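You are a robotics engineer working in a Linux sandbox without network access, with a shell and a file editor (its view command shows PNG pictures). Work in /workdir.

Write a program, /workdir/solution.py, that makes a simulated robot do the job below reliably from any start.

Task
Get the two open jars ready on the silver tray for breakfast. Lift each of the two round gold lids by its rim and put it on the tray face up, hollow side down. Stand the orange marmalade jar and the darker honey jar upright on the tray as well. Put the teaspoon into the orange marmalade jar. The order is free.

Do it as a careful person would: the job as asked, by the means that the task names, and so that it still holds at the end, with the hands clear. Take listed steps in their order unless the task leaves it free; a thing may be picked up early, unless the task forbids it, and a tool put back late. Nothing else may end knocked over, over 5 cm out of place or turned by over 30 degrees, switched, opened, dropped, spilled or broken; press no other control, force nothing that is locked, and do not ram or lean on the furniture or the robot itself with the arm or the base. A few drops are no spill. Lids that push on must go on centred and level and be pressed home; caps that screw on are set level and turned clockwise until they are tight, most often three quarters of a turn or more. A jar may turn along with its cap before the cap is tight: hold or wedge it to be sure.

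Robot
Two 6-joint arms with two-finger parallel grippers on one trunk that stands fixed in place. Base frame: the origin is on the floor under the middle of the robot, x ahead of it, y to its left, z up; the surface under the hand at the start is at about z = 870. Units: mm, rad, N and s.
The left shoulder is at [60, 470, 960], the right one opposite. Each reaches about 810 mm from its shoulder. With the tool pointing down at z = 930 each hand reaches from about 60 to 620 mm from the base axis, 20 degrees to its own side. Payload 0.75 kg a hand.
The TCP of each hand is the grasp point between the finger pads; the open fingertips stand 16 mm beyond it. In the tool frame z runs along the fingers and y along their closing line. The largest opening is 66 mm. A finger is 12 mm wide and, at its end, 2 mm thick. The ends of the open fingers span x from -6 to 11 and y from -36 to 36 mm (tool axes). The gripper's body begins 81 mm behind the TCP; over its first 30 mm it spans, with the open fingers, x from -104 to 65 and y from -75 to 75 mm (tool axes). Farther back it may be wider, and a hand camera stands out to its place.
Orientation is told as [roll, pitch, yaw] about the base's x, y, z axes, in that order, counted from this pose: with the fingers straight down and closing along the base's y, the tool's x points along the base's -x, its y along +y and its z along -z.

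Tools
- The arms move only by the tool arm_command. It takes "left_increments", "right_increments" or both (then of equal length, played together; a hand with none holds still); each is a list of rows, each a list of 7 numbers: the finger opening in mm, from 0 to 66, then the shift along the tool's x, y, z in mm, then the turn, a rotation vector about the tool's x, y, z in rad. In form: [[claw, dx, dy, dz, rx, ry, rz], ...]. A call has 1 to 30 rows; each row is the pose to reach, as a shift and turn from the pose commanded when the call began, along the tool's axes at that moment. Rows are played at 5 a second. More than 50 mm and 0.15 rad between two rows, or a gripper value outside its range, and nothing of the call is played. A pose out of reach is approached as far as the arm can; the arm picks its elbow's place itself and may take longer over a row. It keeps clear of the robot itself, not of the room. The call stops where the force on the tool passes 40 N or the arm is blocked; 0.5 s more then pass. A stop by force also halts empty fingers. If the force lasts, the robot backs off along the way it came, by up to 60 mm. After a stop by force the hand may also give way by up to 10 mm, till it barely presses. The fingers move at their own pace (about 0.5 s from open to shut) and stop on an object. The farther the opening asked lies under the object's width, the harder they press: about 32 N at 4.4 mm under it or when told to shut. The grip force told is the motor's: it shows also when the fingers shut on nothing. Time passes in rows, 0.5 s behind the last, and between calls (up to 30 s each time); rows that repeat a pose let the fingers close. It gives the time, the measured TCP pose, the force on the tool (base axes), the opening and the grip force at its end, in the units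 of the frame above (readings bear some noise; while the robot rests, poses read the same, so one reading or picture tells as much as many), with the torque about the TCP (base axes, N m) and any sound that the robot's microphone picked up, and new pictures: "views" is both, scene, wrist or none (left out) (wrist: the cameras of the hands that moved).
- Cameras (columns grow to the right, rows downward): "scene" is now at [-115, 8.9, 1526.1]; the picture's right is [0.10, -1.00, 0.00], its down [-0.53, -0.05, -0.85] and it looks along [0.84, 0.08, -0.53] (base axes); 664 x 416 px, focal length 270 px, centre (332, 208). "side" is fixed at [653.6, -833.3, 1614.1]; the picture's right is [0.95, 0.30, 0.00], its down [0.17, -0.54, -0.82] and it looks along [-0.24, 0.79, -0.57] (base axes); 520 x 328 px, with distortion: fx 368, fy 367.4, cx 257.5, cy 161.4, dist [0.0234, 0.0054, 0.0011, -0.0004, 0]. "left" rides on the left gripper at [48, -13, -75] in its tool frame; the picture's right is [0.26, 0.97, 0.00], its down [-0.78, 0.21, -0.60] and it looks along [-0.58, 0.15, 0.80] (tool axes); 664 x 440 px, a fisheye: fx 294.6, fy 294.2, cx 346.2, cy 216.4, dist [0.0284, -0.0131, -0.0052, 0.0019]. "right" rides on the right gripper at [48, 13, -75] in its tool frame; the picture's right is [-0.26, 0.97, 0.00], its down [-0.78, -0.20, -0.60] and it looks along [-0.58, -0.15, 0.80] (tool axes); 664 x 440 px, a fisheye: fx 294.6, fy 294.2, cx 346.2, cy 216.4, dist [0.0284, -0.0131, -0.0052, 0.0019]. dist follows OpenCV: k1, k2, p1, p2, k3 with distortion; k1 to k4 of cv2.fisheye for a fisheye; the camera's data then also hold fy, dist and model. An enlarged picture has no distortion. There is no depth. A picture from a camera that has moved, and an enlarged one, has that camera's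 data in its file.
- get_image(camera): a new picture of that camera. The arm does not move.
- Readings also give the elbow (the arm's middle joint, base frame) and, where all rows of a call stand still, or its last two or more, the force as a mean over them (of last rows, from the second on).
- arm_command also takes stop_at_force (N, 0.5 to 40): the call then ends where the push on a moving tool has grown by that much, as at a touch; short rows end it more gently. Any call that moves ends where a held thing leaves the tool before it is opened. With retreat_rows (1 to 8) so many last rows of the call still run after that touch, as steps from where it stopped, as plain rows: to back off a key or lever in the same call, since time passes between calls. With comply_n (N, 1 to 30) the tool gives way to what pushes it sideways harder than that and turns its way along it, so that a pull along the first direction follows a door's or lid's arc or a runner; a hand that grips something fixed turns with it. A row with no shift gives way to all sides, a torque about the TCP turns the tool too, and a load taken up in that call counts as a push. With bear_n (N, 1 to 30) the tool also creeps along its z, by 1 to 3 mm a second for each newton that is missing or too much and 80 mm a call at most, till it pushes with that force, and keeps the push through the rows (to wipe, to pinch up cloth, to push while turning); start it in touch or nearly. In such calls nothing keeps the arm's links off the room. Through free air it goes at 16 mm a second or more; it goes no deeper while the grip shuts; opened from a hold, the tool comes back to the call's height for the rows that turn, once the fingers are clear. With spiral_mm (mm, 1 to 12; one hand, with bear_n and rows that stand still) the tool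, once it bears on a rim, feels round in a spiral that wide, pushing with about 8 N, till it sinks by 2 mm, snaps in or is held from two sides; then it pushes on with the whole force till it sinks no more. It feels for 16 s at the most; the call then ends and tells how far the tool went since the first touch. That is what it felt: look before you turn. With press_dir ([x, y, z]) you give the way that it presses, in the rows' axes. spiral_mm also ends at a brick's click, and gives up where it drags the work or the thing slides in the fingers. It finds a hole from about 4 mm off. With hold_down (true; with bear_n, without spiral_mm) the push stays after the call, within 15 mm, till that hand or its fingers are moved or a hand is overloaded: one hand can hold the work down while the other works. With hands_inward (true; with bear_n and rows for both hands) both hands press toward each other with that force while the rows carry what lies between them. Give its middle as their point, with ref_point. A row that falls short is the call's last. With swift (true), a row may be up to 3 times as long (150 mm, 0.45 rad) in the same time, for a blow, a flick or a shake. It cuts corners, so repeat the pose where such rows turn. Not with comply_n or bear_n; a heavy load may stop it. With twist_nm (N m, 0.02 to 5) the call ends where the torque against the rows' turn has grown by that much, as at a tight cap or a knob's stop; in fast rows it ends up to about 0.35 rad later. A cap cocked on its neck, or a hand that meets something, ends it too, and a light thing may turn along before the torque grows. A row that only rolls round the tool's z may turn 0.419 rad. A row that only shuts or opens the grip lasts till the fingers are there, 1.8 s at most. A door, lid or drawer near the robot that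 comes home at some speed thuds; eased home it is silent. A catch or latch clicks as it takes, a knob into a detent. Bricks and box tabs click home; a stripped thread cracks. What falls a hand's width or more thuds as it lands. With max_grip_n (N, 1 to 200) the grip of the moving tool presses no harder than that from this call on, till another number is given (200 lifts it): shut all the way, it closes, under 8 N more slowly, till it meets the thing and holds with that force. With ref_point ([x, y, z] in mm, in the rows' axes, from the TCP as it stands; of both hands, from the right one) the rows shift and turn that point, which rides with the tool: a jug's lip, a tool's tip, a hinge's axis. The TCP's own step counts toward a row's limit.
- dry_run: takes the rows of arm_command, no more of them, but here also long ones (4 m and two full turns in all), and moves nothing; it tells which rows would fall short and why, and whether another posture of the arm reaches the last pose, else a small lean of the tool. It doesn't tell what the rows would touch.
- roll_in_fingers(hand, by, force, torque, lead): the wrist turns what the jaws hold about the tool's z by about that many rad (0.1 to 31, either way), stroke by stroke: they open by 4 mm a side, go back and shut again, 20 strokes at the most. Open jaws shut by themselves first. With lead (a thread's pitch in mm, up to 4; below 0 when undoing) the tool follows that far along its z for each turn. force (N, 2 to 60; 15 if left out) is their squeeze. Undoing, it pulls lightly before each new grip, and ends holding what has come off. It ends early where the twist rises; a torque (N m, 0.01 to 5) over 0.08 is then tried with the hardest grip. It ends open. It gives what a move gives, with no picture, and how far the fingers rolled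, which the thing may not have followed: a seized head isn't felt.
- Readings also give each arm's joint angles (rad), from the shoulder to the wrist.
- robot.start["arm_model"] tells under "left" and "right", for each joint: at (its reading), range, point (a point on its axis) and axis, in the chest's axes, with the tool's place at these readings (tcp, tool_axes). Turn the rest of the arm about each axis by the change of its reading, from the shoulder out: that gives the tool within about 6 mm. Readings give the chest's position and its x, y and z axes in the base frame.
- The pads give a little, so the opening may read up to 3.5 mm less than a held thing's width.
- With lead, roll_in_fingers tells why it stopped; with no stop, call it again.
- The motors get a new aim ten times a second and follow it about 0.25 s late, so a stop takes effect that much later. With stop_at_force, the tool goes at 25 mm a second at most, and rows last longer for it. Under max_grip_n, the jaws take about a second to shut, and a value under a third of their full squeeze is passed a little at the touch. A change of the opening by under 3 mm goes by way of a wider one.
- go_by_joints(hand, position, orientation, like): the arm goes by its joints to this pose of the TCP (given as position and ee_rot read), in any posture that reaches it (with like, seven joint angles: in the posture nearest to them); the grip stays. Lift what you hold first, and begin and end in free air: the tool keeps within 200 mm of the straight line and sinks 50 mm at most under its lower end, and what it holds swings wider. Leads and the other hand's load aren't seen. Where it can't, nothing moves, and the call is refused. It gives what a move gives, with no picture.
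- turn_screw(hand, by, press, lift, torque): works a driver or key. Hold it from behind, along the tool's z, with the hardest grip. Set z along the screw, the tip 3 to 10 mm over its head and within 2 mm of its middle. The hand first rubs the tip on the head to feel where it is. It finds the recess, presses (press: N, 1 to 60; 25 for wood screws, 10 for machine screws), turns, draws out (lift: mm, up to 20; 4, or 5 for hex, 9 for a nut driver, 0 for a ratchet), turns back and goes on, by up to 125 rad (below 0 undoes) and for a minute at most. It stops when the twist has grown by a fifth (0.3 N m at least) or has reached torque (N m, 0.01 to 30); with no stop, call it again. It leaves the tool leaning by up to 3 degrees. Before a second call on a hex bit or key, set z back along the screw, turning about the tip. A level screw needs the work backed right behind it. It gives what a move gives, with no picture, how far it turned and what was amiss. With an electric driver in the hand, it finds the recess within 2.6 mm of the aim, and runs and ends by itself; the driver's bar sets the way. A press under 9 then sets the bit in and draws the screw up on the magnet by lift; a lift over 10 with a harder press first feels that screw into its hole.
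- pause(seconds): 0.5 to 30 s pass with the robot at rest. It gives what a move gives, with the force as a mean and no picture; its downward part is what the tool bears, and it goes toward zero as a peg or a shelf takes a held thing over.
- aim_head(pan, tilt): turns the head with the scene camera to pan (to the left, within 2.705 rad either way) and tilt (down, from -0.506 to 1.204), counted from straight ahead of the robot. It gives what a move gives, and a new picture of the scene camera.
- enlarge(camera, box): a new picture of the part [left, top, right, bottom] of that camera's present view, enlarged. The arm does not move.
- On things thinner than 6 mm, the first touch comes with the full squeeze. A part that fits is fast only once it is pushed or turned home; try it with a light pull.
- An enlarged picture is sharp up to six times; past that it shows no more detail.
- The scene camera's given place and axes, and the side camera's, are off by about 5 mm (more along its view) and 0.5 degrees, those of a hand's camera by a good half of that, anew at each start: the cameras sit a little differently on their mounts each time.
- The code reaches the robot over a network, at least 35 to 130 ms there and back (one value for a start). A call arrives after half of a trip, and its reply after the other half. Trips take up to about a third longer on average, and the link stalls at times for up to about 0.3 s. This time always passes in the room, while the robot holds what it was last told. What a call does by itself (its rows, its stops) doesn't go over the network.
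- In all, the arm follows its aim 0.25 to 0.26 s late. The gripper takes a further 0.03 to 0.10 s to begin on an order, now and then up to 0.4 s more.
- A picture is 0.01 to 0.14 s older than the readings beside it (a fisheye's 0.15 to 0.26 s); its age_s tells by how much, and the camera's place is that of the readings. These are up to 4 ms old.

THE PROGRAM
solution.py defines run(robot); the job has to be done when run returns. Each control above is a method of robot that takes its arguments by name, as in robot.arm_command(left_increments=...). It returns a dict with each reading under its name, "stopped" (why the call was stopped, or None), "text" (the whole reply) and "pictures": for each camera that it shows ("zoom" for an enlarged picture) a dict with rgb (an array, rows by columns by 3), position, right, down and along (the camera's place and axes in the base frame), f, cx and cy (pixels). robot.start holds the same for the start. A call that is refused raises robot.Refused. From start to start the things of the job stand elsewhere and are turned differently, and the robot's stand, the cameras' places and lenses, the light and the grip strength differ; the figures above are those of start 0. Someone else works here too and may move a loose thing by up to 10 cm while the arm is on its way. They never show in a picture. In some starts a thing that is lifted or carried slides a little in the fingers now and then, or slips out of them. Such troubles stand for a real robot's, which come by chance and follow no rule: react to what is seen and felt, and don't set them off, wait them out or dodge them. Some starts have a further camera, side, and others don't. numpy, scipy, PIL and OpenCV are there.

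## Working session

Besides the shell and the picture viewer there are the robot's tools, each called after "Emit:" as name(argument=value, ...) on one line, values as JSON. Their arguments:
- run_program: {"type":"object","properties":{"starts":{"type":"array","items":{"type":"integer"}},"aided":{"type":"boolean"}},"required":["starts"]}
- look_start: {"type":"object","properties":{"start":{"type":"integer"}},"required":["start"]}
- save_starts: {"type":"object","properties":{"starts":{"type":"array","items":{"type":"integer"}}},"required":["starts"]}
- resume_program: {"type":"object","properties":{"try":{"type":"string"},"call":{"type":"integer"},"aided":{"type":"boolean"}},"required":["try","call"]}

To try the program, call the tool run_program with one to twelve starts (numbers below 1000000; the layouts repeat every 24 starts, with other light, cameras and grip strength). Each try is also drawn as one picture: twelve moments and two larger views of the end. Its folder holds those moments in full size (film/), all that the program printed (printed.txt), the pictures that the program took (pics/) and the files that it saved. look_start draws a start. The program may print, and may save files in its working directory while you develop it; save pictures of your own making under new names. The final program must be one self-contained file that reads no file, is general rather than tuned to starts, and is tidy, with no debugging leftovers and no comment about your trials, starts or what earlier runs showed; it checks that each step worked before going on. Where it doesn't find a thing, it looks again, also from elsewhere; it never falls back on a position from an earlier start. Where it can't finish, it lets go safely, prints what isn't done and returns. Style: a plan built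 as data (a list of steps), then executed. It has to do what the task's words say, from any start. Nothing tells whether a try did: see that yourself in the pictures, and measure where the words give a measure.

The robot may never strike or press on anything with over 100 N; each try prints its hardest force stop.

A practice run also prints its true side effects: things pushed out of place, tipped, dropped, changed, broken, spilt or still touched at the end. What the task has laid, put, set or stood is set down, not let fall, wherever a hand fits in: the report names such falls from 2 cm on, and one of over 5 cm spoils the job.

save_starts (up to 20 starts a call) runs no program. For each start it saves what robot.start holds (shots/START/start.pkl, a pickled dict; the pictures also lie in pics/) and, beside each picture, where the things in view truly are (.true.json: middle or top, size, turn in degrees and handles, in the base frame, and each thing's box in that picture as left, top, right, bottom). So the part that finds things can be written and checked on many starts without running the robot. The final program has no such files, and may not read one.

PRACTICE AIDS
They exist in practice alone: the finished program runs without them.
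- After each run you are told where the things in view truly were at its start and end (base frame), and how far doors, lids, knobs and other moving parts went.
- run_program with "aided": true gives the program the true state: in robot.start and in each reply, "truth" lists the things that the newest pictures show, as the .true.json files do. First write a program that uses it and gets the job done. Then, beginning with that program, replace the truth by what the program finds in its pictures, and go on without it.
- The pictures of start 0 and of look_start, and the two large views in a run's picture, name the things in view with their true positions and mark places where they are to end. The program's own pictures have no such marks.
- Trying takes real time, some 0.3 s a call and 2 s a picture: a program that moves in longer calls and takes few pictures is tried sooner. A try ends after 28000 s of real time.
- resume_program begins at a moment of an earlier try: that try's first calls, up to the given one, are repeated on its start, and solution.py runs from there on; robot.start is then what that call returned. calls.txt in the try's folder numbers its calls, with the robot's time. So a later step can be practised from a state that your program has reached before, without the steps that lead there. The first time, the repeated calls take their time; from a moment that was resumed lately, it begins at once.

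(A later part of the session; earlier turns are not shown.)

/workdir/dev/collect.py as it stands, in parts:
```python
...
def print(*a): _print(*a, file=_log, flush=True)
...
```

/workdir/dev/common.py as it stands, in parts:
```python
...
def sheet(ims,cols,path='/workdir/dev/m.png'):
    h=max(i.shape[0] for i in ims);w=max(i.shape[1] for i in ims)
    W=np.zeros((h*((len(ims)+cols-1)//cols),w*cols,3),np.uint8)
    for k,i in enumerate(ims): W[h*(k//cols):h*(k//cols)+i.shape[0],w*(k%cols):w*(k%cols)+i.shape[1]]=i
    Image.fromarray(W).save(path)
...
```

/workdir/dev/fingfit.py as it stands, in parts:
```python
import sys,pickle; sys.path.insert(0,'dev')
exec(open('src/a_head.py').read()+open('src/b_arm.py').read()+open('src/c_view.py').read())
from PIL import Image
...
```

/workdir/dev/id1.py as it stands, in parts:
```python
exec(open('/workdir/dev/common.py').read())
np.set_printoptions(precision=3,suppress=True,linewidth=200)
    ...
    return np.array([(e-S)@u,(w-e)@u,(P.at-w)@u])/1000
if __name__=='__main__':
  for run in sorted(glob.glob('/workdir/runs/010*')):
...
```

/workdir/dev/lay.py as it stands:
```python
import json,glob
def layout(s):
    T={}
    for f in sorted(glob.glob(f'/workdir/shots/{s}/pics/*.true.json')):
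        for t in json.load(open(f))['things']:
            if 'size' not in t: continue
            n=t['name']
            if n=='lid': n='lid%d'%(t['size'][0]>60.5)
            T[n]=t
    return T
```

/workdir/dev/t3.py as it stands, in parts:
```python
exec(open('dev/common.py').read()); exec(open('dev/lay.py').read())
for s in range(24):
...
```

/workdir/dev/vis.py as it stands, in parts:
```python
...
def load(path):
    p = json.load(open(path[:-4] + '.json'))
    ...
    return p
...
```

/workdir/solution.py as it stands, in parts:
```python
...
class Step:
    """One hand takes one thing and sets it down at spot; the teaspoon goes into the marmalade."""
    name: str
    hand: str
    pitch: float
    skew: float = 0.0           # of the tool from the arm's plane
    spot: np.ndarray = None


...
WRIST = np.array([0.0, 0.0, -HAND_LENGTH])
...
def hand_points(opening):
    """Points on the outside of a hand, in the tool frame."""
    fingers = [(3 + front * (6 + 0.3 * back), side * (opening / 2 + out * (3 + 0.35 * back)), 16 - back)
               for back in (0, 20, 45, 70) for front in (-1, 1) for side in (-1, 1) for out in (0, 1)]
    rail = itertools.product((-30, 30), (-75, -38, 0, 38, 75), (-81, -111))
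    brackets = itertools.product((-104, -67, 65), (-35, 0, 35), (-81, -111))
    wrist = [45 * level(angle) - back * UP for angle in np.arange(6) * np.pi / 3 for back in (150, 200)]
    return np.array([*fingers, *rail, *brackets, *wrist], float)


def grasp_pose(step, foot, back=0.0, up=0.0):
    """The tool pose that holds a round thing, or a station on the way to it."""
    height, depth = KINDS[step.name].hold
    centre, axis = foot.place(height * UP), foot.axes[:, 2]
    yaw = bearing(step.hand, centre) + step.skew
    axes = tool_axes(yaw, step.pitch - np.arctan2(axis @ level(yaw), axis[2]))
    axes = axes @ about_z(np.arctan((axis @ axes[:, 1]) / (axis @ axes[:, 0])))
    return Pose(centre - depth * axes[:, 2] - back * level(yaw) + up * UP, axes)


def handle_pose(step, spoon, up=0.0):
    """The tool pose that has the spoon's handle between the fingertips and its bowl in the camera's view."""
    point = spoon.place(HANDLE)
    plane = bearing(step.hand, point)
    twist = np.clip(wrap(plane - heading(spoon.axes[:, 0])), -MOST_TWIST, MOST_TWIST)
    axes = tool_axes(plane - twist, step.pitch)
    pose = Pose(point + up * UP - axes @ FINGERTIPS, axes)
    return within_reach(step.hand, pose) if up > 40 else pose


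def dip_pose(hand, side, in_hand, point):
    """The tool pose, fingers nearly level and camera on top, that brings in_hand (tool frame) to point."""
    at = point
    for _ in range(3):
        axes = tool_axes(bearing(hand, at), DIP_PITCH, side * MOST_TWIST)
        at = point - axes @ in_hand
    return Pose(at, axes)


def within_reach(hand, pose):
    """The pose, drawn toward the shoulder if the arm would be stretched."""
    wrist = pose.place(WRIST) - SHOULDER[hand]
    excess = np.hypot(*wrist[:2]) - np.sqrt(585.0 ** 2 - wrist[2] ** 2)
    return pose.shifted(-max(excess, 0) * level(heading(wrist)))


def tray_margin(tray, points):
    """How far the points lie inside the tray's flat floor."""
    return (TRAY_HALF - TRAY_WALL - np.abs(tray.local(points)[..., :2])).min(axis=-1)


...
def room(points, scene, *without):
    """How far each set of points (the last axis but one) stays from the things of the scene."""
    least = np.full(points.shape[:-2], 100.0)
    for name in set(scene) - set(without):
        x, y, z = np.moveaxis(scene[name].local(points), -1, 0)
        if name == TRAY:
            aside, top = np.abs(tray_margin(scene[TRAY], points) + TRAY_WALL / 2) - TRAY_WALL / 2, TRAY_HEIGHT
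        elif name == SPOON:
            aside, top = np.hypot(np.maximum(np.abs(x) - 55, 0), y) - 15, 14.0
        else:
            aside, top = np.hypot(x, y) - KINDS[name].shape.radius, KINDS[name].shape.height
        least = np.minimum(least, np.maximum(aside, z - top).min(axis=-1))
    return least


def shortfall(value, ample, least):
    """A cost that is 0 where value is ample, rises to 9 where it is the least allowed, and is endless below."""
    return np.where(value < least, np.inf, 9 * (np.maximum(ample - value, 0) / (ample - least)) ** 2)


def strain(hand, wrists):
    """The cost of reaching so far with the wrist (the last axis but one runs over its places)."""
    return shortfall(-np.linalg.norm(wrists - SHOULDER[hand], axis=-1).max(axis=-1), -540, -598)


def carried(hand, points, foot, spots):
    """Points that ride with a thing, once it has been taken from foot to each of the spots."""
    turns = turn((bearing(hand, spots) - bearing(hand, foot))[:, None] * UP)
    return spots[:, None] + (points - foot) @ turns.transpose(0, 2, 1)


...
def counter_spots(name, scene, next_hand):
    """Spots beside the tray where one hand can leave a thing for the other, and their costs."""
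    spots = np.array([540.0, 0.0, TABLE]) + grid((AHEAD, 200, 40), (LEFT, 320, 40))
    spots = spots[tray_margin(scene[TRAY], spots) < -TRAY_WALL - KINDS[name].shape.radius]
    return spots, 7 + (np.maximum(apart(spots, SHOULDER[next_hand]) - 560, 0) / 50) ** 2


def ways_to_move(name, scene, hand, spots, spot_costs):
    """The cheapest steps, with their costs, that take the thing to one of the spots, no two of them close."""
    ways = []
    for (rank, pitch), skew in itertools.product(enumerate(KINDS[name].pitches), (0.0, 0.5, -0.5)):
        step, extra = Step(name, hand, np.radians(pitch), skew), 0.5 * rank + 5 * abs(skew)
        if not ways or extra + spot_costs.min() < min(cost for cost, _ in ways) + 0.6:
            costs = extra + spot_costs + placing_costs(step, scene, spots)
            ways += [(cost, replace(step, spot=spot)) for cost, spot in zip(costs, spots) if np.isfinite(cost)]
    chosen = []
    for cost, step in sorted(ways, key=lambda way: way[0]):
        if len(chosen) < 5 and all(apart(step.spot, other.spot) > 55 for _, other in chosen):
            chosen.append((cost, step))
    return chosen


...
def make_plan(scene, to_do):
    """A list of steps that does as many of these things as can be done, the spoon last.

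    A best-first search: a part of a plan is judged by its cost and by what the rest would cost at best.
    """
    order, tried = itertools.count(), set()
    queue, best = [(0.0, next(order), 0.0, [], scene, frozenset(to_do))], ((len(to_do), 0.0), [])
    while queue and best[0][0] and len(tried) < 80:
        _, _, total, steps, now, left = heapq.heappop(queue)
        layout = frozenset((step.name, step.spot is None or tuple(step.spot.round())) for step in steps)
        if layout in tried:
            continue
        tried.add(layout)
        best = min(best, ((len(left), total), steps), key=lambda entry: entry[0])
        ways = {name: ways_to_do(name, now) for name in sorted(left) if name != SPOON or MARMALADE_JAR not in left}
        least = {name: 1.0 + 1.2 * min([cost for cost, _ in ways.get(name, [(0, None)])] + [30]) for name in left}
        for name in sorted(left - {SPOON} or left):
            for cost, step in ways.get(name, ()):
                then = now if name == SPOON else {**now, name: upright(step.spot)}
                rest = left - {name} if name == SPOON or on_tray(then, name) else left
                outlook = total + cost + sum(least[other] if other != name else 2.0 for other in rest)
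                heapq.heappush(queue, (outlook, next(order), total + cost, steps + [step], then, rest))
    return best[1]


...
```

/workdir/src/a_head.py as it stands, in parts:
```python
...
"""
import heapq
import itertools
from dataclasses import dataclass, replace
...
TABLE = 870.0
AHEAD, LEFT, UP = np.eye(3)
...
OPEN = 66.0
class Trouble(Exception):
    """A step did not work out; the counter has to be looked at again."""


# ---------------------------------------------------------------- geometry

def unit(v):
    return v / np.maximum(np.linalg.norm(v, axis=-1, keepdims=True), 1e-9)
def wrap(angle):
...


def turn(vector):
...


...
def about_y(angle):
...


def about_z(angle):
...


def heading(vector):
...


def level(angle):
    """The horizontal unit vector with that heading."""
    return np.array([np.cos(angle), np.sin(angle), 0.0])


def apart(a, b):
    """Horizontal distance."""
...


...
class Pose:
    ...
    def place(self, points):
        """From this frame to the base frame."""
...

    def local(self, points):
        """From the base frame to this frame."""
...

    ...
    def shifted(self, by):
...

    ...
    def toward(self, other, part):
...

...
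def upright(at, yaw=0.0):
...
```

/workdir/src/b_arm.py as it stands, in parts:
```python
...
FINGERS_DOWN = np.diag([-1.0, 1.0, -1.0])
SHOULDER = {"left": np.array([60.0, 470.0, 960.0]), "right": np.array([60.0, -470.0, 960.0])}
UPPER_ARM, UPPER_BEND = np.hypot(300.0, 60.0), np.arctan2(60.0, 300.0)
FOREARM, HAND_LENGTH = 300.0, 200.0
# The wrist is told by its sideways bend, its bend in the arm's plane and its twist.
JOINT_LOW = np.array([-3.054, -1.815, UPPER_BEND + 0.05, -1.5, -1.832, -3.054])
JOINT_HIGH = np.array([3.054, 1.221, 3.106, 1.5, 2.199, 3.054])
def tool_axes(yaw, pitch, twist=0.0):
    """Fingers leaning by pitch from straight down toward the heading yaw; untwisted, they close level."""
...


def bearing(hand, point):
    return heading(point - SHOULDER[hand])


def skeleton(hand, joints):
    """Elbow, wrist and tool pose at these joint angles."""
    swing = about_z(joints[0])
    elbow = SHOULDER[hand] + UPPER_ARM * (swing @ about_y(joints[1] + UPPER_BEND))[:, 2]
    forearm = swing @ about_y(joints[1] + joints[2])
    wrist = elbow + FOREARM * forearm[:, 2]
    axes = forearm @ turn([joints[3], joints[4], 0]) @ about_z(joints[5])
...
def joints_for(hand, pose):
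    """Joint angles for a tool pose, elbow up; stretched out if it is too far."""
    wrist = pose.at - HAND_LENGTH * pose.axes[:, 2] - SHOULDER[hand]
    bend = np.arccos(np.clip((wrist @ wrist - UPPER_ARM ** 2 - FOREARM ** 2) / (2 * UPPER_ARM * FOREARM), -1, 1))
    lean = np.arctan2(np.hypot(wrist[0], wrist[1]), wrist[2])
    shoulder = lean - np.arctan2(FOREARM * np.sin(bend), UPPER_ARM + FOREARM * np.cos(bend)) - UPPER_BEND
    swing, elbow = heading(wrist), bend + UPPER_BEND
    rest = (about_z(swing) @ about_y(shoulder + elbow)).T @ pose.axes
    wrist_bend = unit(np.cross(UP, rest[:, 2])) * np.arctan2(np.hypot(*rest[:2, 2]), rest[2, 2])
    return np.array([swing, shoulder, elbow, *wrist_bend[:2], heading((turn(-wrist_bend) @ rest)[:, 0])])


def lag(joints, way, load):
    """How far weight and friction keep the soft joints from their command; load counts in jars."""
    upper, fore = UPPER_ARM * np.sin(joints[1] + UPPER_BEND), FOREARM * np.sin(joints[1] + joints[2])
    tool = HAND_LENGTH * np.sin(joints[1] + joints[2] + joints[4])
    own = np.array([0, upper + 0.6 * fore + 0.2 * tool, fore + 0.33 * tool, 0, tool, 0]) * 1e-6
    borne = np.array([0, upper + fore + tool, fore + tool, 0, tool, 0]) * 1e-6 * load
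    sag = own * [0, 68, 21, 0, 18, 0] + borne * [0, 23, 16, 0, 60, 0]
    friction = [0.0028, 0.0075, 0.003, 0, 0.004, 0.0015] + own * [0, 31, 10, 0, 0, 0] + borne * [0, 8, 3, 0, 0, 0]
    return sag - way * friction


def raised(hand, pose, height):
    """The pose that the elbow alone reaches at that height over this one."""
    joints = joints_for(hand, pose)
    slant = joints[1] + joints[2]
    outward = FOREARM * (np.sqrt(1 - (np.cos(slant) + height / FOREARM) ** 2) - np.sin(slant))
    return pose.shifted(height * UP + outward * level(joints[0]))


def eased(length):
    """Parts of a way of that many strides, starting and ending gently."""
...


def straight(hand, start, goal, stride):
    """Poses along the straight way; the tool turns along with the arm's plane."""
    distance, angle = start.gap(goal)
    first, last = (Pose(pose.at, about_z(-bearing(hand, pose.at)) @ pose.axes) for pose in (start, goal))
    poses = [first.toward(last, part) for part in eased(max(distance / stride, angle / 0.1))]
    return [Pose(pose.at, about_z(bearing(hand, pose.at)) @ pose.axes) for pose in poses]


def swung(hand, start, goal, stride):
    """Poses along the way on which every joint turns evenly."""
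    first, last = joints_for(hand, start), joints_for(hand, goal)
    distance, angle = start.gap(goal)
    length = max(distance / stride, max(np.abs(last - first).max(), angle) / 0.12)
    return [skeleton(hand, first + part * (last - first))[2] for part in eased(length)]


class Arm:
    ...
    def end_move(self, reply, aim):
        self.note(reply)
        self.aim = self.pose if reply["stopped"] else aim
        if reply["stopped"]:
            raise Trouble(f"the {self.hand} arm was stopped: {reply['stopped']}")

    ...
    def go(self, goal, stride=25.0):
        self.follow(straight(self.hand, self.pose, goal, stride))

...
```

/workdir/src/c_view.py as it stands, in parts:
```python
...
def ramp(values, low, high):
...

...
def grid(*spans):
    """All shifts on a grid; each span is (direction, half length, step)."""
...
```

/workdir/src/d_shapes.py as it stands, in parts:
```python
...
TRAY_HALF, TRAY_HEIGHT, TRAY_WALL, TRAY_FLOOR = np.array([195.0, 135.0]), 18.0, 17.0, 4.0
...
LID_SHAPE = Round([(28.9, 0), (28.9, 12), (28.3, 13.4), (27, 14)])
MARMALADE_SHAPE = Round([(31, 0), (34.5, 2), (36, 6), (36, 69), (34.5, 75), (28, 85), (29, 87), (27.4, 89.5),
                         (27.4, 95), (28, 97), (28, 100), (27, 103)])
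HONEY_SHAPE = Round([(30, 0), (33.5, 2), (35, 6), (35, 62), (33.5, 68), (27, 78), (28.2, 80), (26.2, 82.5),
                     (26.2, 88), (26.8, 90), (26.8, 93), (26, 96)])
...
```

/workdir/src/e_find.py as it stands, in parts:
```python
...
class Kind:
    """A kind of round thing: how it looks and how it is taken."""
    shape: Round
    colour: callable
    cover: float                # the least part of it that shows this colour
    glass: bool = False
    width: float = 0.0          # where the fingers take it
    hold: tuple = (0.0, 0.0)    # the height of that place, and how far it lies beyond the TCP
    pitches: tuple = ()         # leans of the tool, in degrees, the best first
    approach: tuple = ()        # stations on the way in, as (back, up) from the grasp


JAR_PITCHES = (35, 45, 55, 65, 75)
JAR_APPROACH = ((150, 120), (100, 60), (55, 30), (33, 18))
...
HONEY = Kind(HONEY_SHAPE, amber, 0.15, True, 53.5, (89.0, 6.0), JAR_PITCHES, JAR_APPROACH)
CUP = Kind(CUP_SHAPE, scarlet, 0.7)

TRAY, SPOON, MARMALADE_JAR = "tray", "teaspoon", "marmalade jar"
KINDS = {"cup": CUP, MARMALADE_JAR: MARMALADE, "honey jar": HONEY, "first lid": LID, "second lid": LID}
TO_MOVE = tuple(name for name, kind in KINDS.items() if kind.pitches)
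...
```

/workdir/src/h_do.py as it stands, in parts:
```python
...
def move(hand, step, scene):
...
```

View /workdir/dev/m.png

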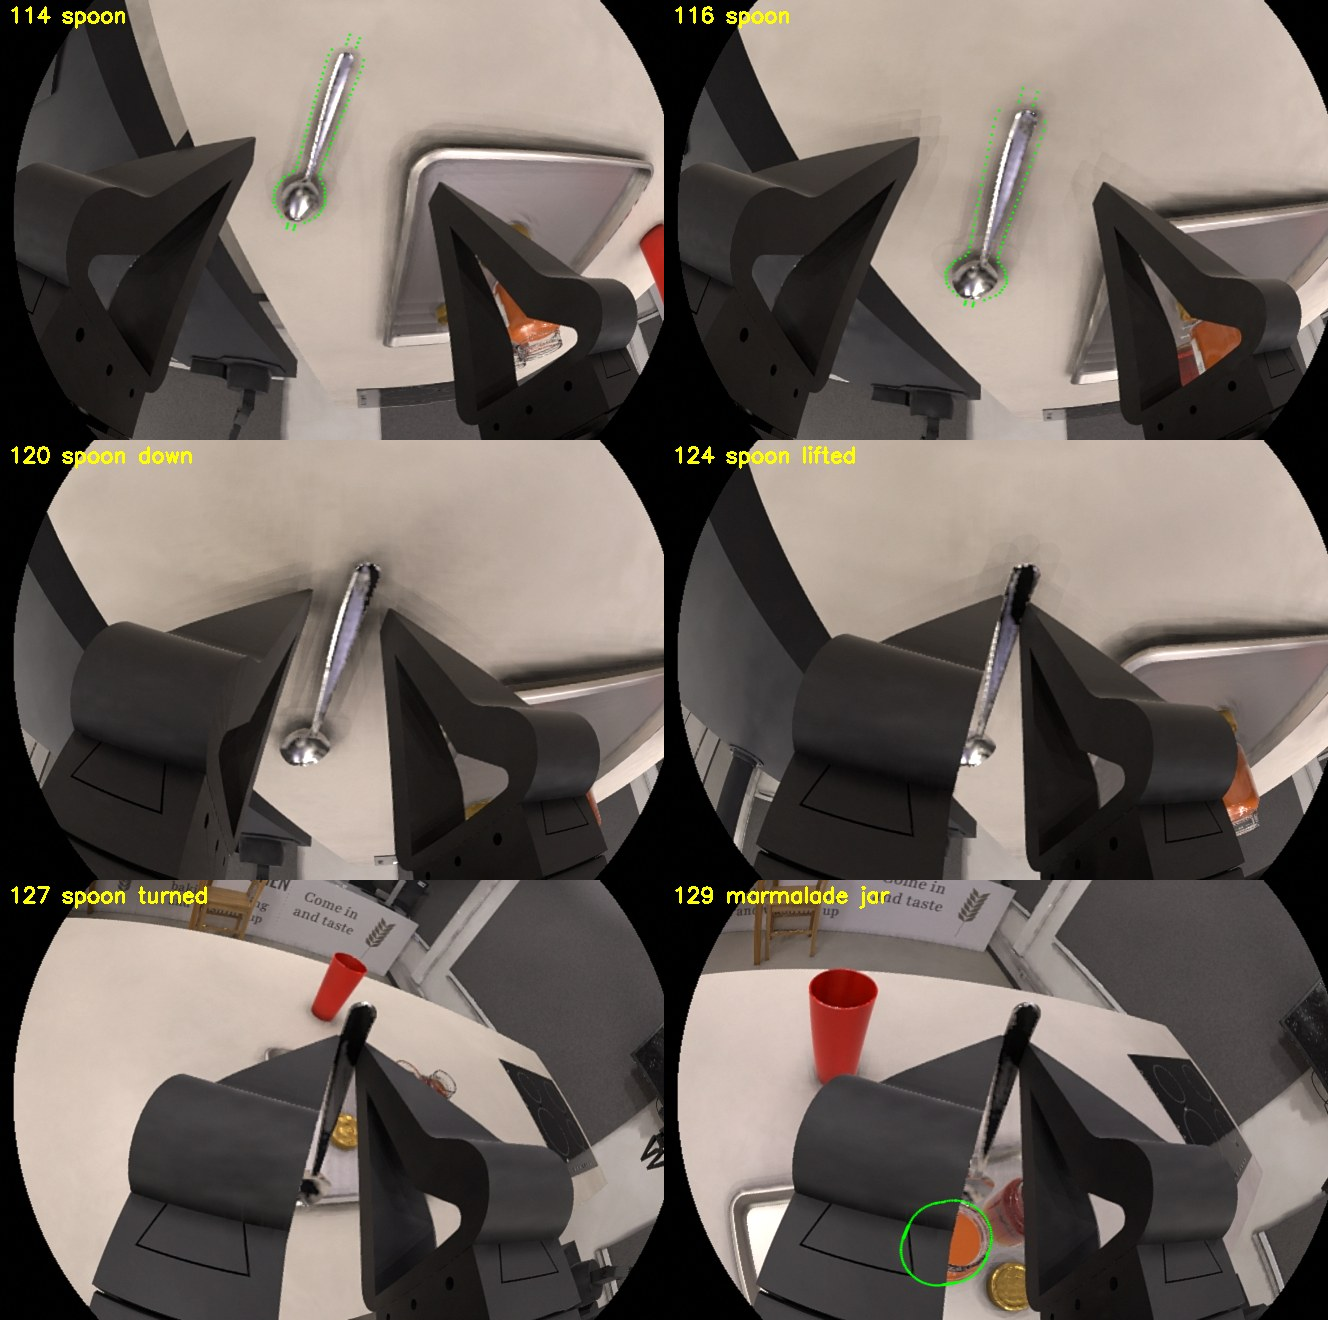

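```bash
cd /workdir && ls runs/015_start0/pics | head -12; ls runs/015_start0/pics | wc -l; du -sh runs/015_start0; cat runs/015_start0/pics/$(ls runs/015_start0/pics | grep json | head -1); df -h /workdir | tail -1; python - <<'E'
import json
T=json.load(open('/workdir/shots/0/pics/000_scene.true.json'))
print(json.dumps(T)[:1500])
E
```

```text
000_left.json
000_left.png
000_right.json
000_right.png
000_scene.json
000_scene.png
000_side.json
000_side.png
006_scene.json
006_scene.png
010_right.json
010_right.png
86
20M	runs/015_start0
{"position": [252.1, 175.3, 1235.0], "right": [-0.257, 0.9664, 0.0098], "down": [0.7798, 0.2013, 0.5928], "along": [0.5709, 0.16, -0.8053], "f": 294.6, "cx": 346.2, "cy": 216.4, "fy": 294.2, "dist": [0.0284, -0.0131, -0.0052, 0.0019], "model": "fisheye", "age_s": 0.204}/dev/vda        252G  1.9G   80G   3% /
{"time_s": 0.0, "things": [{"name": "lid", "centre": [470.0, 356.0, 877.0], "size": [61.0, 61.0, 14.0], "yaw": -180.0, "tilt": 0, "foot_top_z": [870.0, 884.0], "box": [231, 268, 251, 285]}, {"name": "baking tray", "centre": [560.0, 96.0, 879.0], "size": [390.0, 270.0, 18.0], "yaw": -90.0, "tilt": 0, "foot_top_z": [870.0, 888.0], "box": [258, 233, 385, 297]}, {"name": "lid", "centre": [470.0, -164.0, 877.0], "size": [60.0, 59.0, 14.0], "yaw": -180.0, "tilt": 0, "foot_top_z": [870.0, 884.0], "box": [396, 280, 416, 298]}, {"name": "honey jar", "centre": [660.0, -283.0, 918.0], "size": [70.0, 70.0, 96.0], "yaw": -17.0, "tilt": 0, "foot_top_z": [870.0, 966.0], "box": [422, 226, 446, 258]}, {"name": "orange marmalade jar", "centre": [702.0, 359.0, 921.0], "size": [72.0, 72.0, 103.0], "yaw": 30.0, "tilt": 0, "foot_top_z": [870.0, 973.0], "box": [252, 224, 272, 238]}, {"name": "teaspoon", "centre": [361.0, 286.0, 877.0], "size": [140.0, 29.0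, 14.0], "yaw": -111.0, "tilt": 0, "foot_top_z": [870.0, 884.0], "handles": [[368.0, 304.0, 877.0]], "box": [232, 298, 271, 317]}, {"name": "hob power key", "centre": [399.0, -775.0, 874.0], "handles": [[399.0, -775.0, 876.0]], "moves": "slides", "axis": [0.0, 0.0, -1.0], "now": -0.0, "shut_open": [0.0, 2.0], "box": [636, 326, 645, 332]}]}
```

```bash
cd /workdir && python - <<'E'
import re
s=open('src/a_head.py').read()
s=s.replace("import heapq\n","")
s=s.replace('''    """A step did not work out; the counter has to be looked at again."""
''','''    """A step did not work out; the counter has to be looked at again."""


class Stopped(Trouble):
    """The robot broke off a move."""
''')
s=s.replace('''    return np.array([np.cos(angle), np.sin(angle), 0.0])''','''    return np.stack([np.cos(angle), np.sin(angle), np.zeros_like(angle, float)], axis=-1)''')
open('src/a_head.py','w').write(s)

s=open('src/b_arm.py').read()
a=s.index('def lag('); b=s.index('def raised(')
s=s[:a]+'''def levers(joints):
    """How far the upper arm, the forearm and the hand each reach out, in m."""
    return np.array([UPPER_ARM, FOREARM, HAND_LENGTH]) / 1000 * np.sin(np.cumsum(joints[[1, 2, 4]]) + [UPPER_BEND, 0, 0])


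def lag(joints, way, load):
    """How far weight and friction keep the soft joints from their command; load counts in jars."""
    upper, fore, tool = levers(joints)
    own = np.array([0, upper + 0.6 * fore + 0.2 * tool, fore + 0.33 * tool, 0, tool, 0])
    borne = np.array([0, upper + fore + tool, fore + tool, 0, tool, 0]) * load
    sag = own * [0, 68, 21, 0, 18, 0] + borne * [0, 23, 16, 0, 60, 0]
    friction = [2.8, 7.5, 3, 0, 4, 1.5] + own * [0, 31, 10, 0, 0, 0] + borne * [0, 8, 3, 0, 0, 0]
    return (sag - way * friction) / 1000


def overtaxed(hand, pose):
    """Whether the shoulder is too weak to draw in a jar that is held there."""
    return levers(joints_for(hand, pose)) @ [1.15, 0.75, 0.35] > 0.512


'''+s[b:]
a=s.index('def straight('); b=s.index('def swung(')
s=s[:a]+'''def between(hand, start, goal, part):
    """That part of the way from one point to others, going round the shoulder."""
    shoulder = SHOULDER[hand]
    angle, radius, height = (first + part * (last - first) for first, last in (
        (bearing(hand, start), bearing(hand, goal)), (apart(start, shoulder), apart(goal, shoulder)),
        (start[2] - shoulder[2], goal[..., 2] - shoulder[2])))
    return shoulder + radius[..., None] * level(angle) + height[..., None] * UP


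def glided(hand, start, goal, stride):
    """Poses along the way round the shoulder; the tool turns along with the arm's plane."""
    distance, angle = start.gap(goal)
    first, last = (Pose(pose.at, about_z(-bearing(hand, pose.at)) @ pose.axes) for pose in (start, goal))
    ways = [(between(hand, start.at, goal.at, part), first.toward(last, part).axes)
            for part in eased(max(distance / stride, angle / 0.1))]
    return [Pose(at, about_z(bearing(hand, at)) @ axes) for at, axes in ways]


'''+s[b:]
s=s.replace('straight(self.hand','glided(self.hand')
s=s.replace('raise Trouble(f"the {self.hand} arm was stopped','raise Stopped(f"the {self.hand} arm was stopped')
s=s.replace('''def bearing(hand, point):
    return heading(point - SHOULDER[hand])
''','''def bearing(hand, point):
    return heading(point - SHOULDER[hand])


def within_reach(hand, pose):
    """The pose, drawn toward the shoulder if the arm would be stretched."""
    wrist = pose.place(WRIST) - SHOULDER[hand]
    excess = np.hypot(*wrist[:2]) - np.sqrt(585.0 ** 2 - wrist[2] ** 2)
    return pose.shifted(-max(excess, 0) * level(heading(wrist)))
''')
s=s.replace('FOREARM, HAND_LENGTH = 300.0, 200.0\n','FOREARM, HAND_LENGTH = 300.0, 200.0\nWRIST = -HAND_LENGTH * UP\n')
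s=s.replace('wrist = pose.at - HAND_LENGTH * pose.axes[:, 2] - SHOULDER[hand]','wrist = pose.place(WRIST) - SHOULDER[hand]')
open('src/b_arm.py','w').write(s)

s=open('src/e_find.py').read()
s=s.replace('''    approach: tuple = ()        # stations on the way in, as (back, up) from the grasp
''','''    approach: tuple = ()        # stations on the way in, as (back, up) from the grasp
    lift: float = 0.0           # how high it is carried
''').replace('''    width: float = 0.0          # where the fingers take it
    hold: tuple = (0.0, 0.0)    # the height of that place, and how far it lies beyond the TCP
''','''    hold: tuple = (0.0, 0.0)    # the height at which it is gripped, and how far that lies beyond the TCP
''')
a=s.index('JAR_PITCHES ='); b=s.index('CUP = Kind')
s=s[:a]+'''LID_WAYS = (9.5, 11.0), (25, 35, 12, 45), ((120, 180), (34, 72), (14, 32), (7, 17)), 36.0
JAR_WAYS = (45, 55, 65, 35, 75), ((150, 120), (100, 60), (55, 30), (33, 18)), 44.0
LID = Kind(LID_SHAPE, gold, 0.65, False, *LID_WAYS)
MARMALADE = Kind(MARMALADE_SHAPE, orange, 0.25, True, (96.0, 6.0), *JAR_WAYS)
HONEY = Kind(HONEY_SHAPE, amber, 0.15, True, (89.0, 6.0), *JAR_WAYS)
'''+s[b:]
open('src/e_find.py','w').write(s)
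E
cat > src/f_plan.py <<'E'
# ---------------------------------------------------------------- the plan

@dataclass(frozen=True, eq=False)
class Step:
    """One hand takes one thing and sets it down at spot; the teaspoon goes into the marmalade."""
    name: str
    hand: str
    pitch: float
    skew: float = 0.0           # of the tool from the arm's plane
    draw: float = 0.0           # how far a distant jar is drawn in before it is lifted
    spot: np.ndarray = None


MOST_TWIST = 2.97
DIP_PITCH = np.radians(76)
HANDLE, BOWL, TIP = np.array([(-52.0, 0, 0), (43, 0, 9), (70, 0, 11)])
FINGERTIPS = np.array([3.0, 0.0, 16.0])
JAR_FLOOR, OVER_JAR = 6.0, 125.0
HEAD = np.array([-120.0, 0.0, 1505.0])


def hand_points(opening):
    """Points on the outside of a hand, in the tool frame."""
    fingers = [(3 + front * (6 + 0.3 * back), side * (opening / 2 + 3 + 0.35 * back), 16 - back)
               for back in (0, 20, 45, 70) for front in (-1, 1) for side in (-1, 1)]
    rail = itertools.product((-30, 30), (-75, -38, 0, 38, 75), (-81, -111))
    brackets = itertools.product((-104, -67, 65), (-35, 0, 35), (-81, -111))
    wrist = [45 * level(angle) - back * UP for angle in np.arange(6) * np.pi / 3 for back in (150, 200)]
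    return np.array([*fingers, *rail, *brackets, *wrist], float)


OPEN_HAND, NARROW_HAND = hand_points(OPEN), hand_points(24)


def grasp_pose(step, foot, back=0.0, up=0.0):
    """The tool pose that holds a round thing, or a station on the way to it."""
    height, depth = KINDS[step.name].hold
    centre, axis = foot.place(height * UP), foot.axes[:, 2]
    yaw = bearing(step.hand, centre) + step.skew
    axes = tool_axes(yaw, step.pitch - np.arctan2(axis @ level(yaw), axis[2]))
    axes = axes @ about_z(np.arctan((axis @ axes[:, 1]) / (axis @ axes[:, 0])))
    return Pose(centre - depth * axes[:, 2] - back * level(yaw) + up * UP, axes)


def lifted(step, pose, height):
    """Lids go straight up, jars by the elbow alone."""
    return raised(step.hand, pose, height) if KINDS[step.name].glass else pose.shifted(height * UP)


def drawn_in(step, pose):
    return pose.shifted(-step.draw * level(bearing(step.hand, pose.at)))


def handle_pose(step, spoon, up=0.0):
    """The tool pose that has the spoon's handle between the fingertips and its bowl in the camera's view."""
    point = spoon.place(HANDLE)
    plane = bearing(step.hand, point)
    twist = np.clip(wrap(plane - heading(spoon.axes[:, 0])), -MOST_TWIST, MOST_TWIST)
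    axes = tool_axes(plane - twist, step.pitch)
    pose = Pose(point + up * UP - axes @ FINGERTIPS, axes)
    return within_reach(step.hand, pose) if up > 40 else pose


def spoon_in_hand(pivot, slide=0.0):
    """The spoon in the tool frame, when its bowl hangs by pivot below the fingertips."""
    axes = FINGERS_DOWN @ about_y(pivot)
    return Pose(FINGERTIPS - axes @ (HANDLE - slide * AHEAD), axes)


def dip_pose(hand, side, in_hand, point):
    """The tool pose, fingers nearly level and camera on top, that brings in_hand (tool frame) to point."""
    at = point
    for _ in range(4):
        axes = tool_axes(bearing(hand, at), DIP_PITCH, side * MOST_TWIST)
        at = point - axes @ in_hand
    return Pose(at, axes)


def tray_margin(tray, points):
    """How far the points lie inside the tray's flat floor."""
    return (TRAY_HALF - TRAY_WALL - np.abs(tray.local(points)[..., :2])).min(axis=-1)


def on_tray(scene, name):
    return tray_margin(scene[TRAY], scene[name].at) > KINDS[name].shape.radius - 5


def room(points, scene, *without):
    """How far each set of points (the last axis but one) stays from the things of the scene."""
    least = np.full(points.shape[:-2], 100.0)
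    for name in set(scene) - set(without):
        if name == TRAY:
            aside, top = np.abs(tray_margin(scene[TRAY], points) + TRAY_WALL / 2) - TRAY_WALL / 2, TRAY_HEIGHT
        elif name == SPOON:
            x, y, _ = np.moveaxis(scene[SPOON].local(points), -1, 0)
            aside, top = np.hypot(np.maximum(np.abs(x) - 55, 0), y) - 15, 14.0
        else:
            aside, top = apart(points, scene[name].at) - KINDS[name].shape.radius, KINDS[name].shape.height
        least = np.minimum(least, np.maximum(aside, points[..., 2] - TABLE - top).min(axis=-1))
    return least


def shortfall(value, ample, least):
    """A cost that is 0 where value is ample, rises to 9 where it is the least allowed, and is endless below."""
    return np.where(value < least, np.inf, 9 * (np.maximum(ample - value, 0) / (ample - least)) ** 2)


def strain(hand, wrists):
    """The cost of reaching so far with the wrist (the last axis but one runs over its places)."""
    return shortfall(-np.linalg.norm(wrists - SHOULDER[hand], axis=-1).max(axis=-1), -540, -597)


def carried(hand, points, foot, spots):
    """Points that ride with a thing, once it has been taken from foot to each of the spots."""
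    turns = turn((bearing(hand, spots) - bearing(hand, foot))[:, None] * UP)
    return spots[:, None] + (points - foot) @ turns.transpose(0, 2, 1)


def body_points(step, foot):
    """Points on the hand and the thing: on the way in, and as the thing is carried."""
    kind = KINDS[step.name]
    ring = foot.place(kind.shape.radius * level(np.arange(12) * np.pi / 6))
    poses = [grasp_pose(step, foot, *station) for station in ((0, 0), *kind.approach[1:3])]
    held = np.vstack([poses[0].place(OPEN_HAND), ring, [foot.at]])
    return np.vstack([held, *(pose.place(OPEN_HAND) for pose in poses[1:])]), held + lifted(step, poses[0], kind.lift).at - poses[0].at


def wrist_points(step, foot):
    grasp = grasp_pose(step, foot)
    return np.array([pose.place(WRIST) for pose in (grasp, lifted(step, grasp, KINDS[step.name].lift))])


def taking_cost(step, scene):
    foot = scene[step.name]
    hand = np.vstack([grasp_pose(step, foot, *at).place(OPEN_HAND) for at in ((0, 0), *KINDS[step.name].approach[1:])])
    cost = strain(step.hand, wrist_points(step, foot)[:1 if step.draw else 2]) + shortfall(room(hand, scene, step.name), 22, 0)
    if step.draw:
        cost += 5 + step.draw / 25 + shortfall(room(body_points(step, drawn_in(step, foot))[0], scene, step.name), 25, 8)
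    return float(cost + 5 * abs(step.skew))


def placing_costs(step, scene, spots):
    """The cost of carrying the step's thing from where it is to each of the spots."""
    foot, hand = drawn_in(step, scene[step.name]), step.hand
    costs = strain(hand, carried(hand, wrist_points(step, foot), foot.at, spots)) + 0.003 * apart(spots, foot.at)
    if KINDS[step.name].glass and overtaxed(hand, grasp_pose(step, foot)):
        costs[apart(spots, SHOULDER[hand]) < apart(foot.at, SHOULDER[hand])] = np.inf
    fine = np.isfinite(costs)
    if fine.any():
        standing, flying = body_points(step, foot)
        gap = room(carried(hand, standing, foot.at, spots[fine]), scene, step.name, TRAY)
        gap = np.minimum(gap, room(carried(hand, standing, foot.at, spots[fine]), {TRAY: scene[TRAY]}) + 10)
        for part in np.linspace(0.1, 1, 7):
            midway = carried(hand, flying, foot.at, between(hand, foot.at, spots[fine], part))
            gap = np.minimum(gap, room(midway, scene, step.name, TRAY) + 14 * (part < 1) + 16 * (not KINDS[step.name].glass))
        costs[fine] += shortfall(gap, 36, 10)
    return costs


def spoon_ways(hand, scene):
    """The steps by which that hand could take the spoon, with their costs."""
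    ways = []
    for rank, pitch in enumerate((8, 0, 18, -8, 28)):
        step = Step(SPOON, hand, np.radians(pitch))
        pose = handle_pose(step, scene[SPOON])
        cost = rank + strain(hand, pose.place([WRIST])) + shortfall(room(pose.place(NARROW_HAND), scene, SPOON), 20, -2)
        ways.append((float(cost), step))
    return ways


def dipping_costs(hand, scene, spots):
    """The cost of putting the spoon into the marmalade, if that stood at each of the spots."""
    foot = SHOULDER[hand] * [1, 1, 0] + [650, 0, TABLE]
    poses = [dip_pose(hand, side, spoon_in_hand(0).place(TIP), foot + height * UP)
             for side in (-1, 1) for height in (JAR_FLOOR, OVER_JAR)]
    wrists, points = (carried(hand, np.vstack([pose.place(part) for pose in poses]), foot, spots) for part in (WRIST, NARROW_HAND))
    return strain(hand, wrists) + shortfall(room(points, scene, SPOON, MARMALADE_JAR), 25, 3)


def best_dip(scene):
    return min(((cost + dipping_costs(hand, scene, scene[MARMALADE_JAR].at[None])[0], step)
                for hand in HANDS for cost, step in spoon_ways(hand, scene)), key=lambda way: way[0])


def settled(scene):
    """The scene without what is still to be moved onto the tray."""
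    return {name: pose for name, pose in scene.items() if name not in TO_MOVE or on_tray(scene, name)}


def tray_spots(name, scene):
    """Spots on the tray and their costs: off the rim, in the head's sight, and the marmalade handy for the spoon."""
    kind, tray = KINDS[name], scene[TRAY]
    spots = tray.place(grid((AHEAD, TRAY_HALF[0], 14), (LEFT, TRAY_HALF[1], 14)))
    costs = shortfall(tray_margin(tray, spots) - kind.shape.radius, 34, 12)
    spots, costs = spots[np.isfinite(costs)], costs[np.isfinite(costs)]
    costs += 0.004 * (130 + (spots - tray.at) @ AHEAD * (-1 if kind.glass else 1))
    behind = level(heading(tray.at - HEAD))
    for other in set(TO_MOVE) & set(settled(scene)) - {name}:
        offsets = scene[other].at - spots
        depth = np.clip(offsets @ behind, -115 * KINDS[other].glass, 115 * kind.glass)
        costs += 4 * ramp(np.linalg.norm(offsets - depth[:, None] * behind, axis=1), 85, 45)
    if kind is MARMALADE and SPOON in scene:
        rest = settled(scene)
        dips = np.array([dipping_costs(hand, rest, spots) for hand in HANDS])
        takes = np.array([[min(cost for cost, _ in spoon_ways(hand, rest))] for hand in HANDS])
        costs += np.minimum((dips + takes).min(axis=0), 40) + 0.1 * np.minimum(dips.max(axis=0), 10)
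    return spots, costs


def counter_spots(name, scene, next_hand):
    """Spots beside the tray where one hand can leave a thing for the other, and their costs."""
    spots = np.array([540.0, 0.0, TABLE]) + grid((AHEAD, 200, 40), (LEFT, 320, 40))
    spots = spots[tray_margin(scene[TRAY], spots) < -TRAY_WALL - KINDS[name].shape.radius - 15]
    return spots, 7 + (np.maximum(apart(spots, SHOULDER[next_hand]) - 580, 0) / 50) ** 2


def ways_to_move(name, scene, hand, spots, spot_costs):
    """The cheapest steps, with their costs, that take the thing to one of the spots, no two of them close."""
    kind, ways = KINDS[name], []
    for draw, skew, (rank, pitch) in itertools.product((0, 30, 60) if kind.glass else (0,), (0.0, 0.5, -0.5),
                                                       enumerate(kind.pitches)):
        step = Step(name, hand, np.radians(pitch), skew, draw)
        if not draw or overtaxed(hand, grasp_pose(step, scene[name])):
            cost = 0.4 * rank + taking_cost(step, scene)
            if cost + spot_costs.min() < min((way[0] for way in ways), default=np.inf) + 1:
                costs = cost + spot_costs + placing_costs(step, scene, spots)
                ways += [(costs[k], step, spots[k]) for k in np.flatnonzero(np.isfinite(costs))]
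    chosen = []
    for cost, step, spot in sorted(ways, key=lambda way: way[0]):
        if len(chosen) < 4 and all(apart(spot, other.spot) > 55 for _, other in chosen):
            chosen.append((cost, replace(step, spot=spot)))
    return chosen


def ways_to_do(name, scene):
    hands = [hand for hand in HANDS if apart(scene[name].at, SHOULDER[hand]) < 800]
    spots = tray_spots(name, scene)
    ways = [way for hand in hands for way in ways_to_move(name, scene, hand, *spots)]
    if min((cost for cost, _ in ways), default=np.inf) > 12:
        for hand, other in (HANDS, HANDS[::-1]):
            if hand in hands and apart(scene[name].at, SHOULDER[other]) > 680:
                ways += ways_to_move(name, scene, hand, *counter_spots(name, scene, other))[:2]
    return ways


def make_plan(scene, to_do):
    """A list of steps that does as many of these things as can be done, the spoon last.

    A beam search over the order and the spots: a part of a plan is judged by its own cost
    and by what the rest would cost at best.
    """
    dips = SPOON in to_do and MARMALADE_JAR in scene
    things = frozenset(to_do) - {SPOON}
    if dips and not np.isfinite(best_dip(settled(scene) | {MARMALADE_JAR: scene[MARMALADE_JAR]})[0]):
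        things |= {MARMALADE_JAR}
    least = {name: min([cost for cost, _ in ways_to_do(name, scene)] + [15.0]) for name in things}
    beam, endings = [(0.0, [], scene, things)], []
    while beam:
        grown = []
        for total, steps, now, left in beam:
            cost, dip = best_dip(now) if dips and on_tray(now, MARMALADE_JAR) else (np.inf, None)
            endings.append((total + 200 * len(left) + min(cost, 190), steps + [dip] * bool(np.isfinite(cost))))
            for name in sorted(left):
                if sum(step.name == name for step in steps) < 2:
                    for cost, step in ways_to_do(name, now):
                        then = now | {name: upright(step.spot)}
                        rest = left - {name} if on_tray(then, name) else left
                        outlook = total + cost + sum(2.0 if other == name else least[other] for other in rest)
                        grown.append((outlook, (total + cost, steps + [step], then, rest)))
        beam = []
        for _, entry in sorted(grown, key=lambda pair: pair[0]):
            if len(beam) < 8 and sum(entry[3] == other[3] for other in beam) < 4:
                beam.append(entry)
    return min(endings, key=lambda ending: ending[0])[1]


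E
cat > dev/ev6.py <<'E'
exec(open('dev/common.py').read()); exec(open('dev/lay.py').read())
def scene_of(s):
    T={**layout(s+24),**layout(s)} if s<16 else layout(s)
    P=lambda t:upright([*t['centre'][:2],TABLE],np.radians(t['yaw']))
    sc={TRAY:P(T['baking tray']),SPOON:P(T['teaspoon']),MARMALADE_JAR:P(T['orange marmalade jar']),'honey jar':P(T['honey jar']),'first lid':P(T['lid1']),'second lid':P(T['lid0'])}
    sc['cup']=upright([850,sc[TRAY].at[1]+55,TABLE]); return sc
def picture(sc,plan,s):
    im=np.full((300,480,3),255,np.uint8); y0=sc[TRAY].at[1]; px=lambda p:(int(240-(p[1]-y0)/3),int(310-p[0]/3))
    cv2.polylines(im,[np.array([px(sc[TRAY].place([a*195,b*135,0])) for a,b in((1,1),(1,-1),(-1,-1),(-1,1))])],True,(0,0,0))
    col={MARMALADE_JAR:(255,128,0),'honey jar':(120,0,0),'cup':(255,0,0)}
    for n in KINDS:
        if n in sc: cv2.circle(im,px(sc[n].at),int(KINDS[n].shape.radius/3),col.get(n,(190,170,0)),1)
    cv2.line(im,px(sc[SPOON].place([-70,0,0])),px(sc[SPOON].place([70,0,0])),(0,0,0)); cv2.circle(im,px(sc[SPOON].place([45,0,0])),5,(0,0,0))
    for k,st in enumerate(plan):
        if st.spot is not None: cv2.circle(im,px(st.spot),int(KINDS[st.name].shape.radius/3),col.get(st.name,(190,170,0)),-1)
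    for k,st in enumerate(plan):
        p=st.spot if st.spot is not None else sc[SPOON].at
        cv2.putText(im,'%d%s%d%s%s'%(k,st.hand[0].upper(),round(np.degrees(st.pitch)),'*' if st.skew else '','d' if st.draw else ''),(px(p)[0]-18,px(p)[1]-12),0,.4,(0,0,255),1)
    im=im[20:240,80:400].copy(); cv2.putText(im,str(s),(5,20),0,.6,(0,0,0),2); return im
def costs_of(sc,plan):
    now=dict(sc); cs=[]
    for st in plan:
        if st.spot is None: cs.append('dip %.1f'%best_dip(now)[0]); continue
        cs.append('%s %.1f+%.1f m%d'%(st.name[:3],taking_cost(st,now),placing_costs(st,now,st.spot[None])[0],tray_margin(now[TRAY],st.spot)-KINDS[st.name].shape.radius)); now[st.name]=upright(st.spot)
    return ' | '.join(cs)
if __name__=='__main__':
  ims=[]
  for s in [int(a) for a in sys.argv[1:]] or range(24):
    sc=scene_of(s); t0=time.time(); plan=make_plan(sc,(*TO_MOVE,SPOON))
    print(s,'%.1fs'%(time.time()-t0),len(plan),costs_of(sc,plan)); ims.append(picture(sc,plan,s))
  sheet(ims,4)
E
python dev/ev6.py
```

```text
0 8.6s 5 sec 0.0+3.2 m33 | fir 0.0+0.6 m61 | mar 0.0+0.8 m40 | hon 0.0+0.9 m31 | dip 0.2
1 8.4s 5 sec 0.0+0.8 m61 | mar 0.0+1.0 m68 | fir 0.0+1.3 m33 | hon 0.0+2.5 m27 | dip 0.3
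2 14.1s 5 hon 0.0+0.9 m41 | sec 0.0+0.6 m61 | fir 0.0+8.0 m33 | mar 0.0+9.3 m26 | dip 0.4
3 14.7s 6 sec 0.4+0.5 m47 | fir 0.7+0.5 m37 | mar 0.0+0.5 m-117 | mar 0.0+0.7 m40 | hon 6.2+0.5 m27 | dip 0.0
4 7.8s 5 hon 0.0+0.9 m41 | fir 0.0+0.6 m61 | sec 0.0+1.3 m33 | mar 0.0+2.9 m26 | dip 2.4
5 9.7s 5 hon 0.0+0.9 m41 | fir 0.0+0.6 m61 | sec 0.0+1.3 m33 | mar 0.0+3.3 m26 | dip 1.1
6 12.7s 6 hon 0.0+0.7 m41 | mar 0.0+0.8 m29 | sec 2.9+1.2 m33 | fir 0.0+0.9 m-154 | fir 0.0+1.9 m61 | dip 3.9
7 13.7s 5 mar 0.0+1.1 m68 | sec 0.0+0.6 m61 | fir 0.0+1.3 m33 | hon 7.9+2.2 m27 | dip 5.5
8 9.4s 6 fir 0.3+0.6 m61 | sec 4.5+0.5 m37 | mar 0.0+0.9 m40 | hon 0.0+0.7 m-137 | hon 0.0+2.3 m27 | dip 8.6
9 8.5s 5 fir 0.0+0.6 m61 | sec 0.0+0.6 m61 | hon 0.0+1.2 m41 | mar 0.0+2.7 m25 | dip 1.1
10 8.7s 5 mar 0.0+0.6 m40 | sec 0.0+3.6 m33 | fir 1.3+1.2 m33 | hon 0.0+2.7 m31 | dip 0.2
11 9.7s 5 fir 0.0+2.3 m33 | sec 0.0+0.6 m61 | hon 0.0+0.8 m41 | mar 0.0+0.9 m30 | dip 2.8
12 11.9s 4 fir 0.0+0.6 m47 | mar 9.2+0.5 m39 | hon 0.0+0.7 m40 | sec 0.0+1.7 m33
13 12.3s 6 fir 0.1+0.6 m61 | hon 0.0+1.3 m31 | sec 0.0+0.6 m-140 | sec 0.0+3.2 m33 | mar 0.0+1.1 m40 | dip 0.3
14 8.9s 5 mar 0.0+0.8 m40 | sec 0.0+1.6 m61 | fir 0.0+1.5 m33 | hon 0.0+2.6 m27 | dip 0.0
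15 8.8s 6 fir 0.3+0.6 m61 | sec 2.4+0.5 m37 | mar 0.0+0.8 m40 | hon 0.0+0.8 m-137 | hon 2.5+3.5 m27 | dip 0.2
16 7.5s 6 hon 1.6+2.6 m45 | sec 0.0+0.5 m-140 | sec 0.0+0.8 m61 | mar 0.0+0.7 m40 | fir 0.2+1.3 m33 | dip 0.2
17 6.7s 5 fir 0.0+3.4 m33 | hon 0.0+0.5 m40 | sec 0.0+1.2 m33 | mar 0.0+2.5 m26 | dip 1.1
18 8.7s 5 fir 0.1+0.6 m61 | sec 0.0+5.0 m33 | mar 0.0+0.8 m40 | hon 0.0+5.0 m31 | dip 0.2
19 11.8s 5 fir 0.0+0.8 m61 | sec 0.0+4.5 m33 | hon 0.0+5.6 m27 | mar 0.0+0.7 m40 | dip 1.1
20 7.9s 5 fir 0.0+0.7 m61 | sec 0.0+3.7 m33 | hon 0.0+2.4 m27 | mar 0.0+0.7 m40 | dip 1.1
21 6.6s 5 sec 0.0+2.3 m33 | fir 0.0+0.6 m61 | hon 0.1+1.0 m31 | mar 0.0+1.7 m40 | dip 7.6
22 6.9s 5 fir 0.0+0.6 m61 | sec 0.0+3.3 m33 | mar 0.0+1.0 m40 | hon 0.0+1.3 m31 | dip 0.2
23 14.7s 6 sec 0.0+0.6 m61 | fir 0.8+7.1 m33 | hon 0.0+1.0 m41 | mar 0.0+2.8 m-107 | mar 0.0+4.5 m26 | dip 9.8
```

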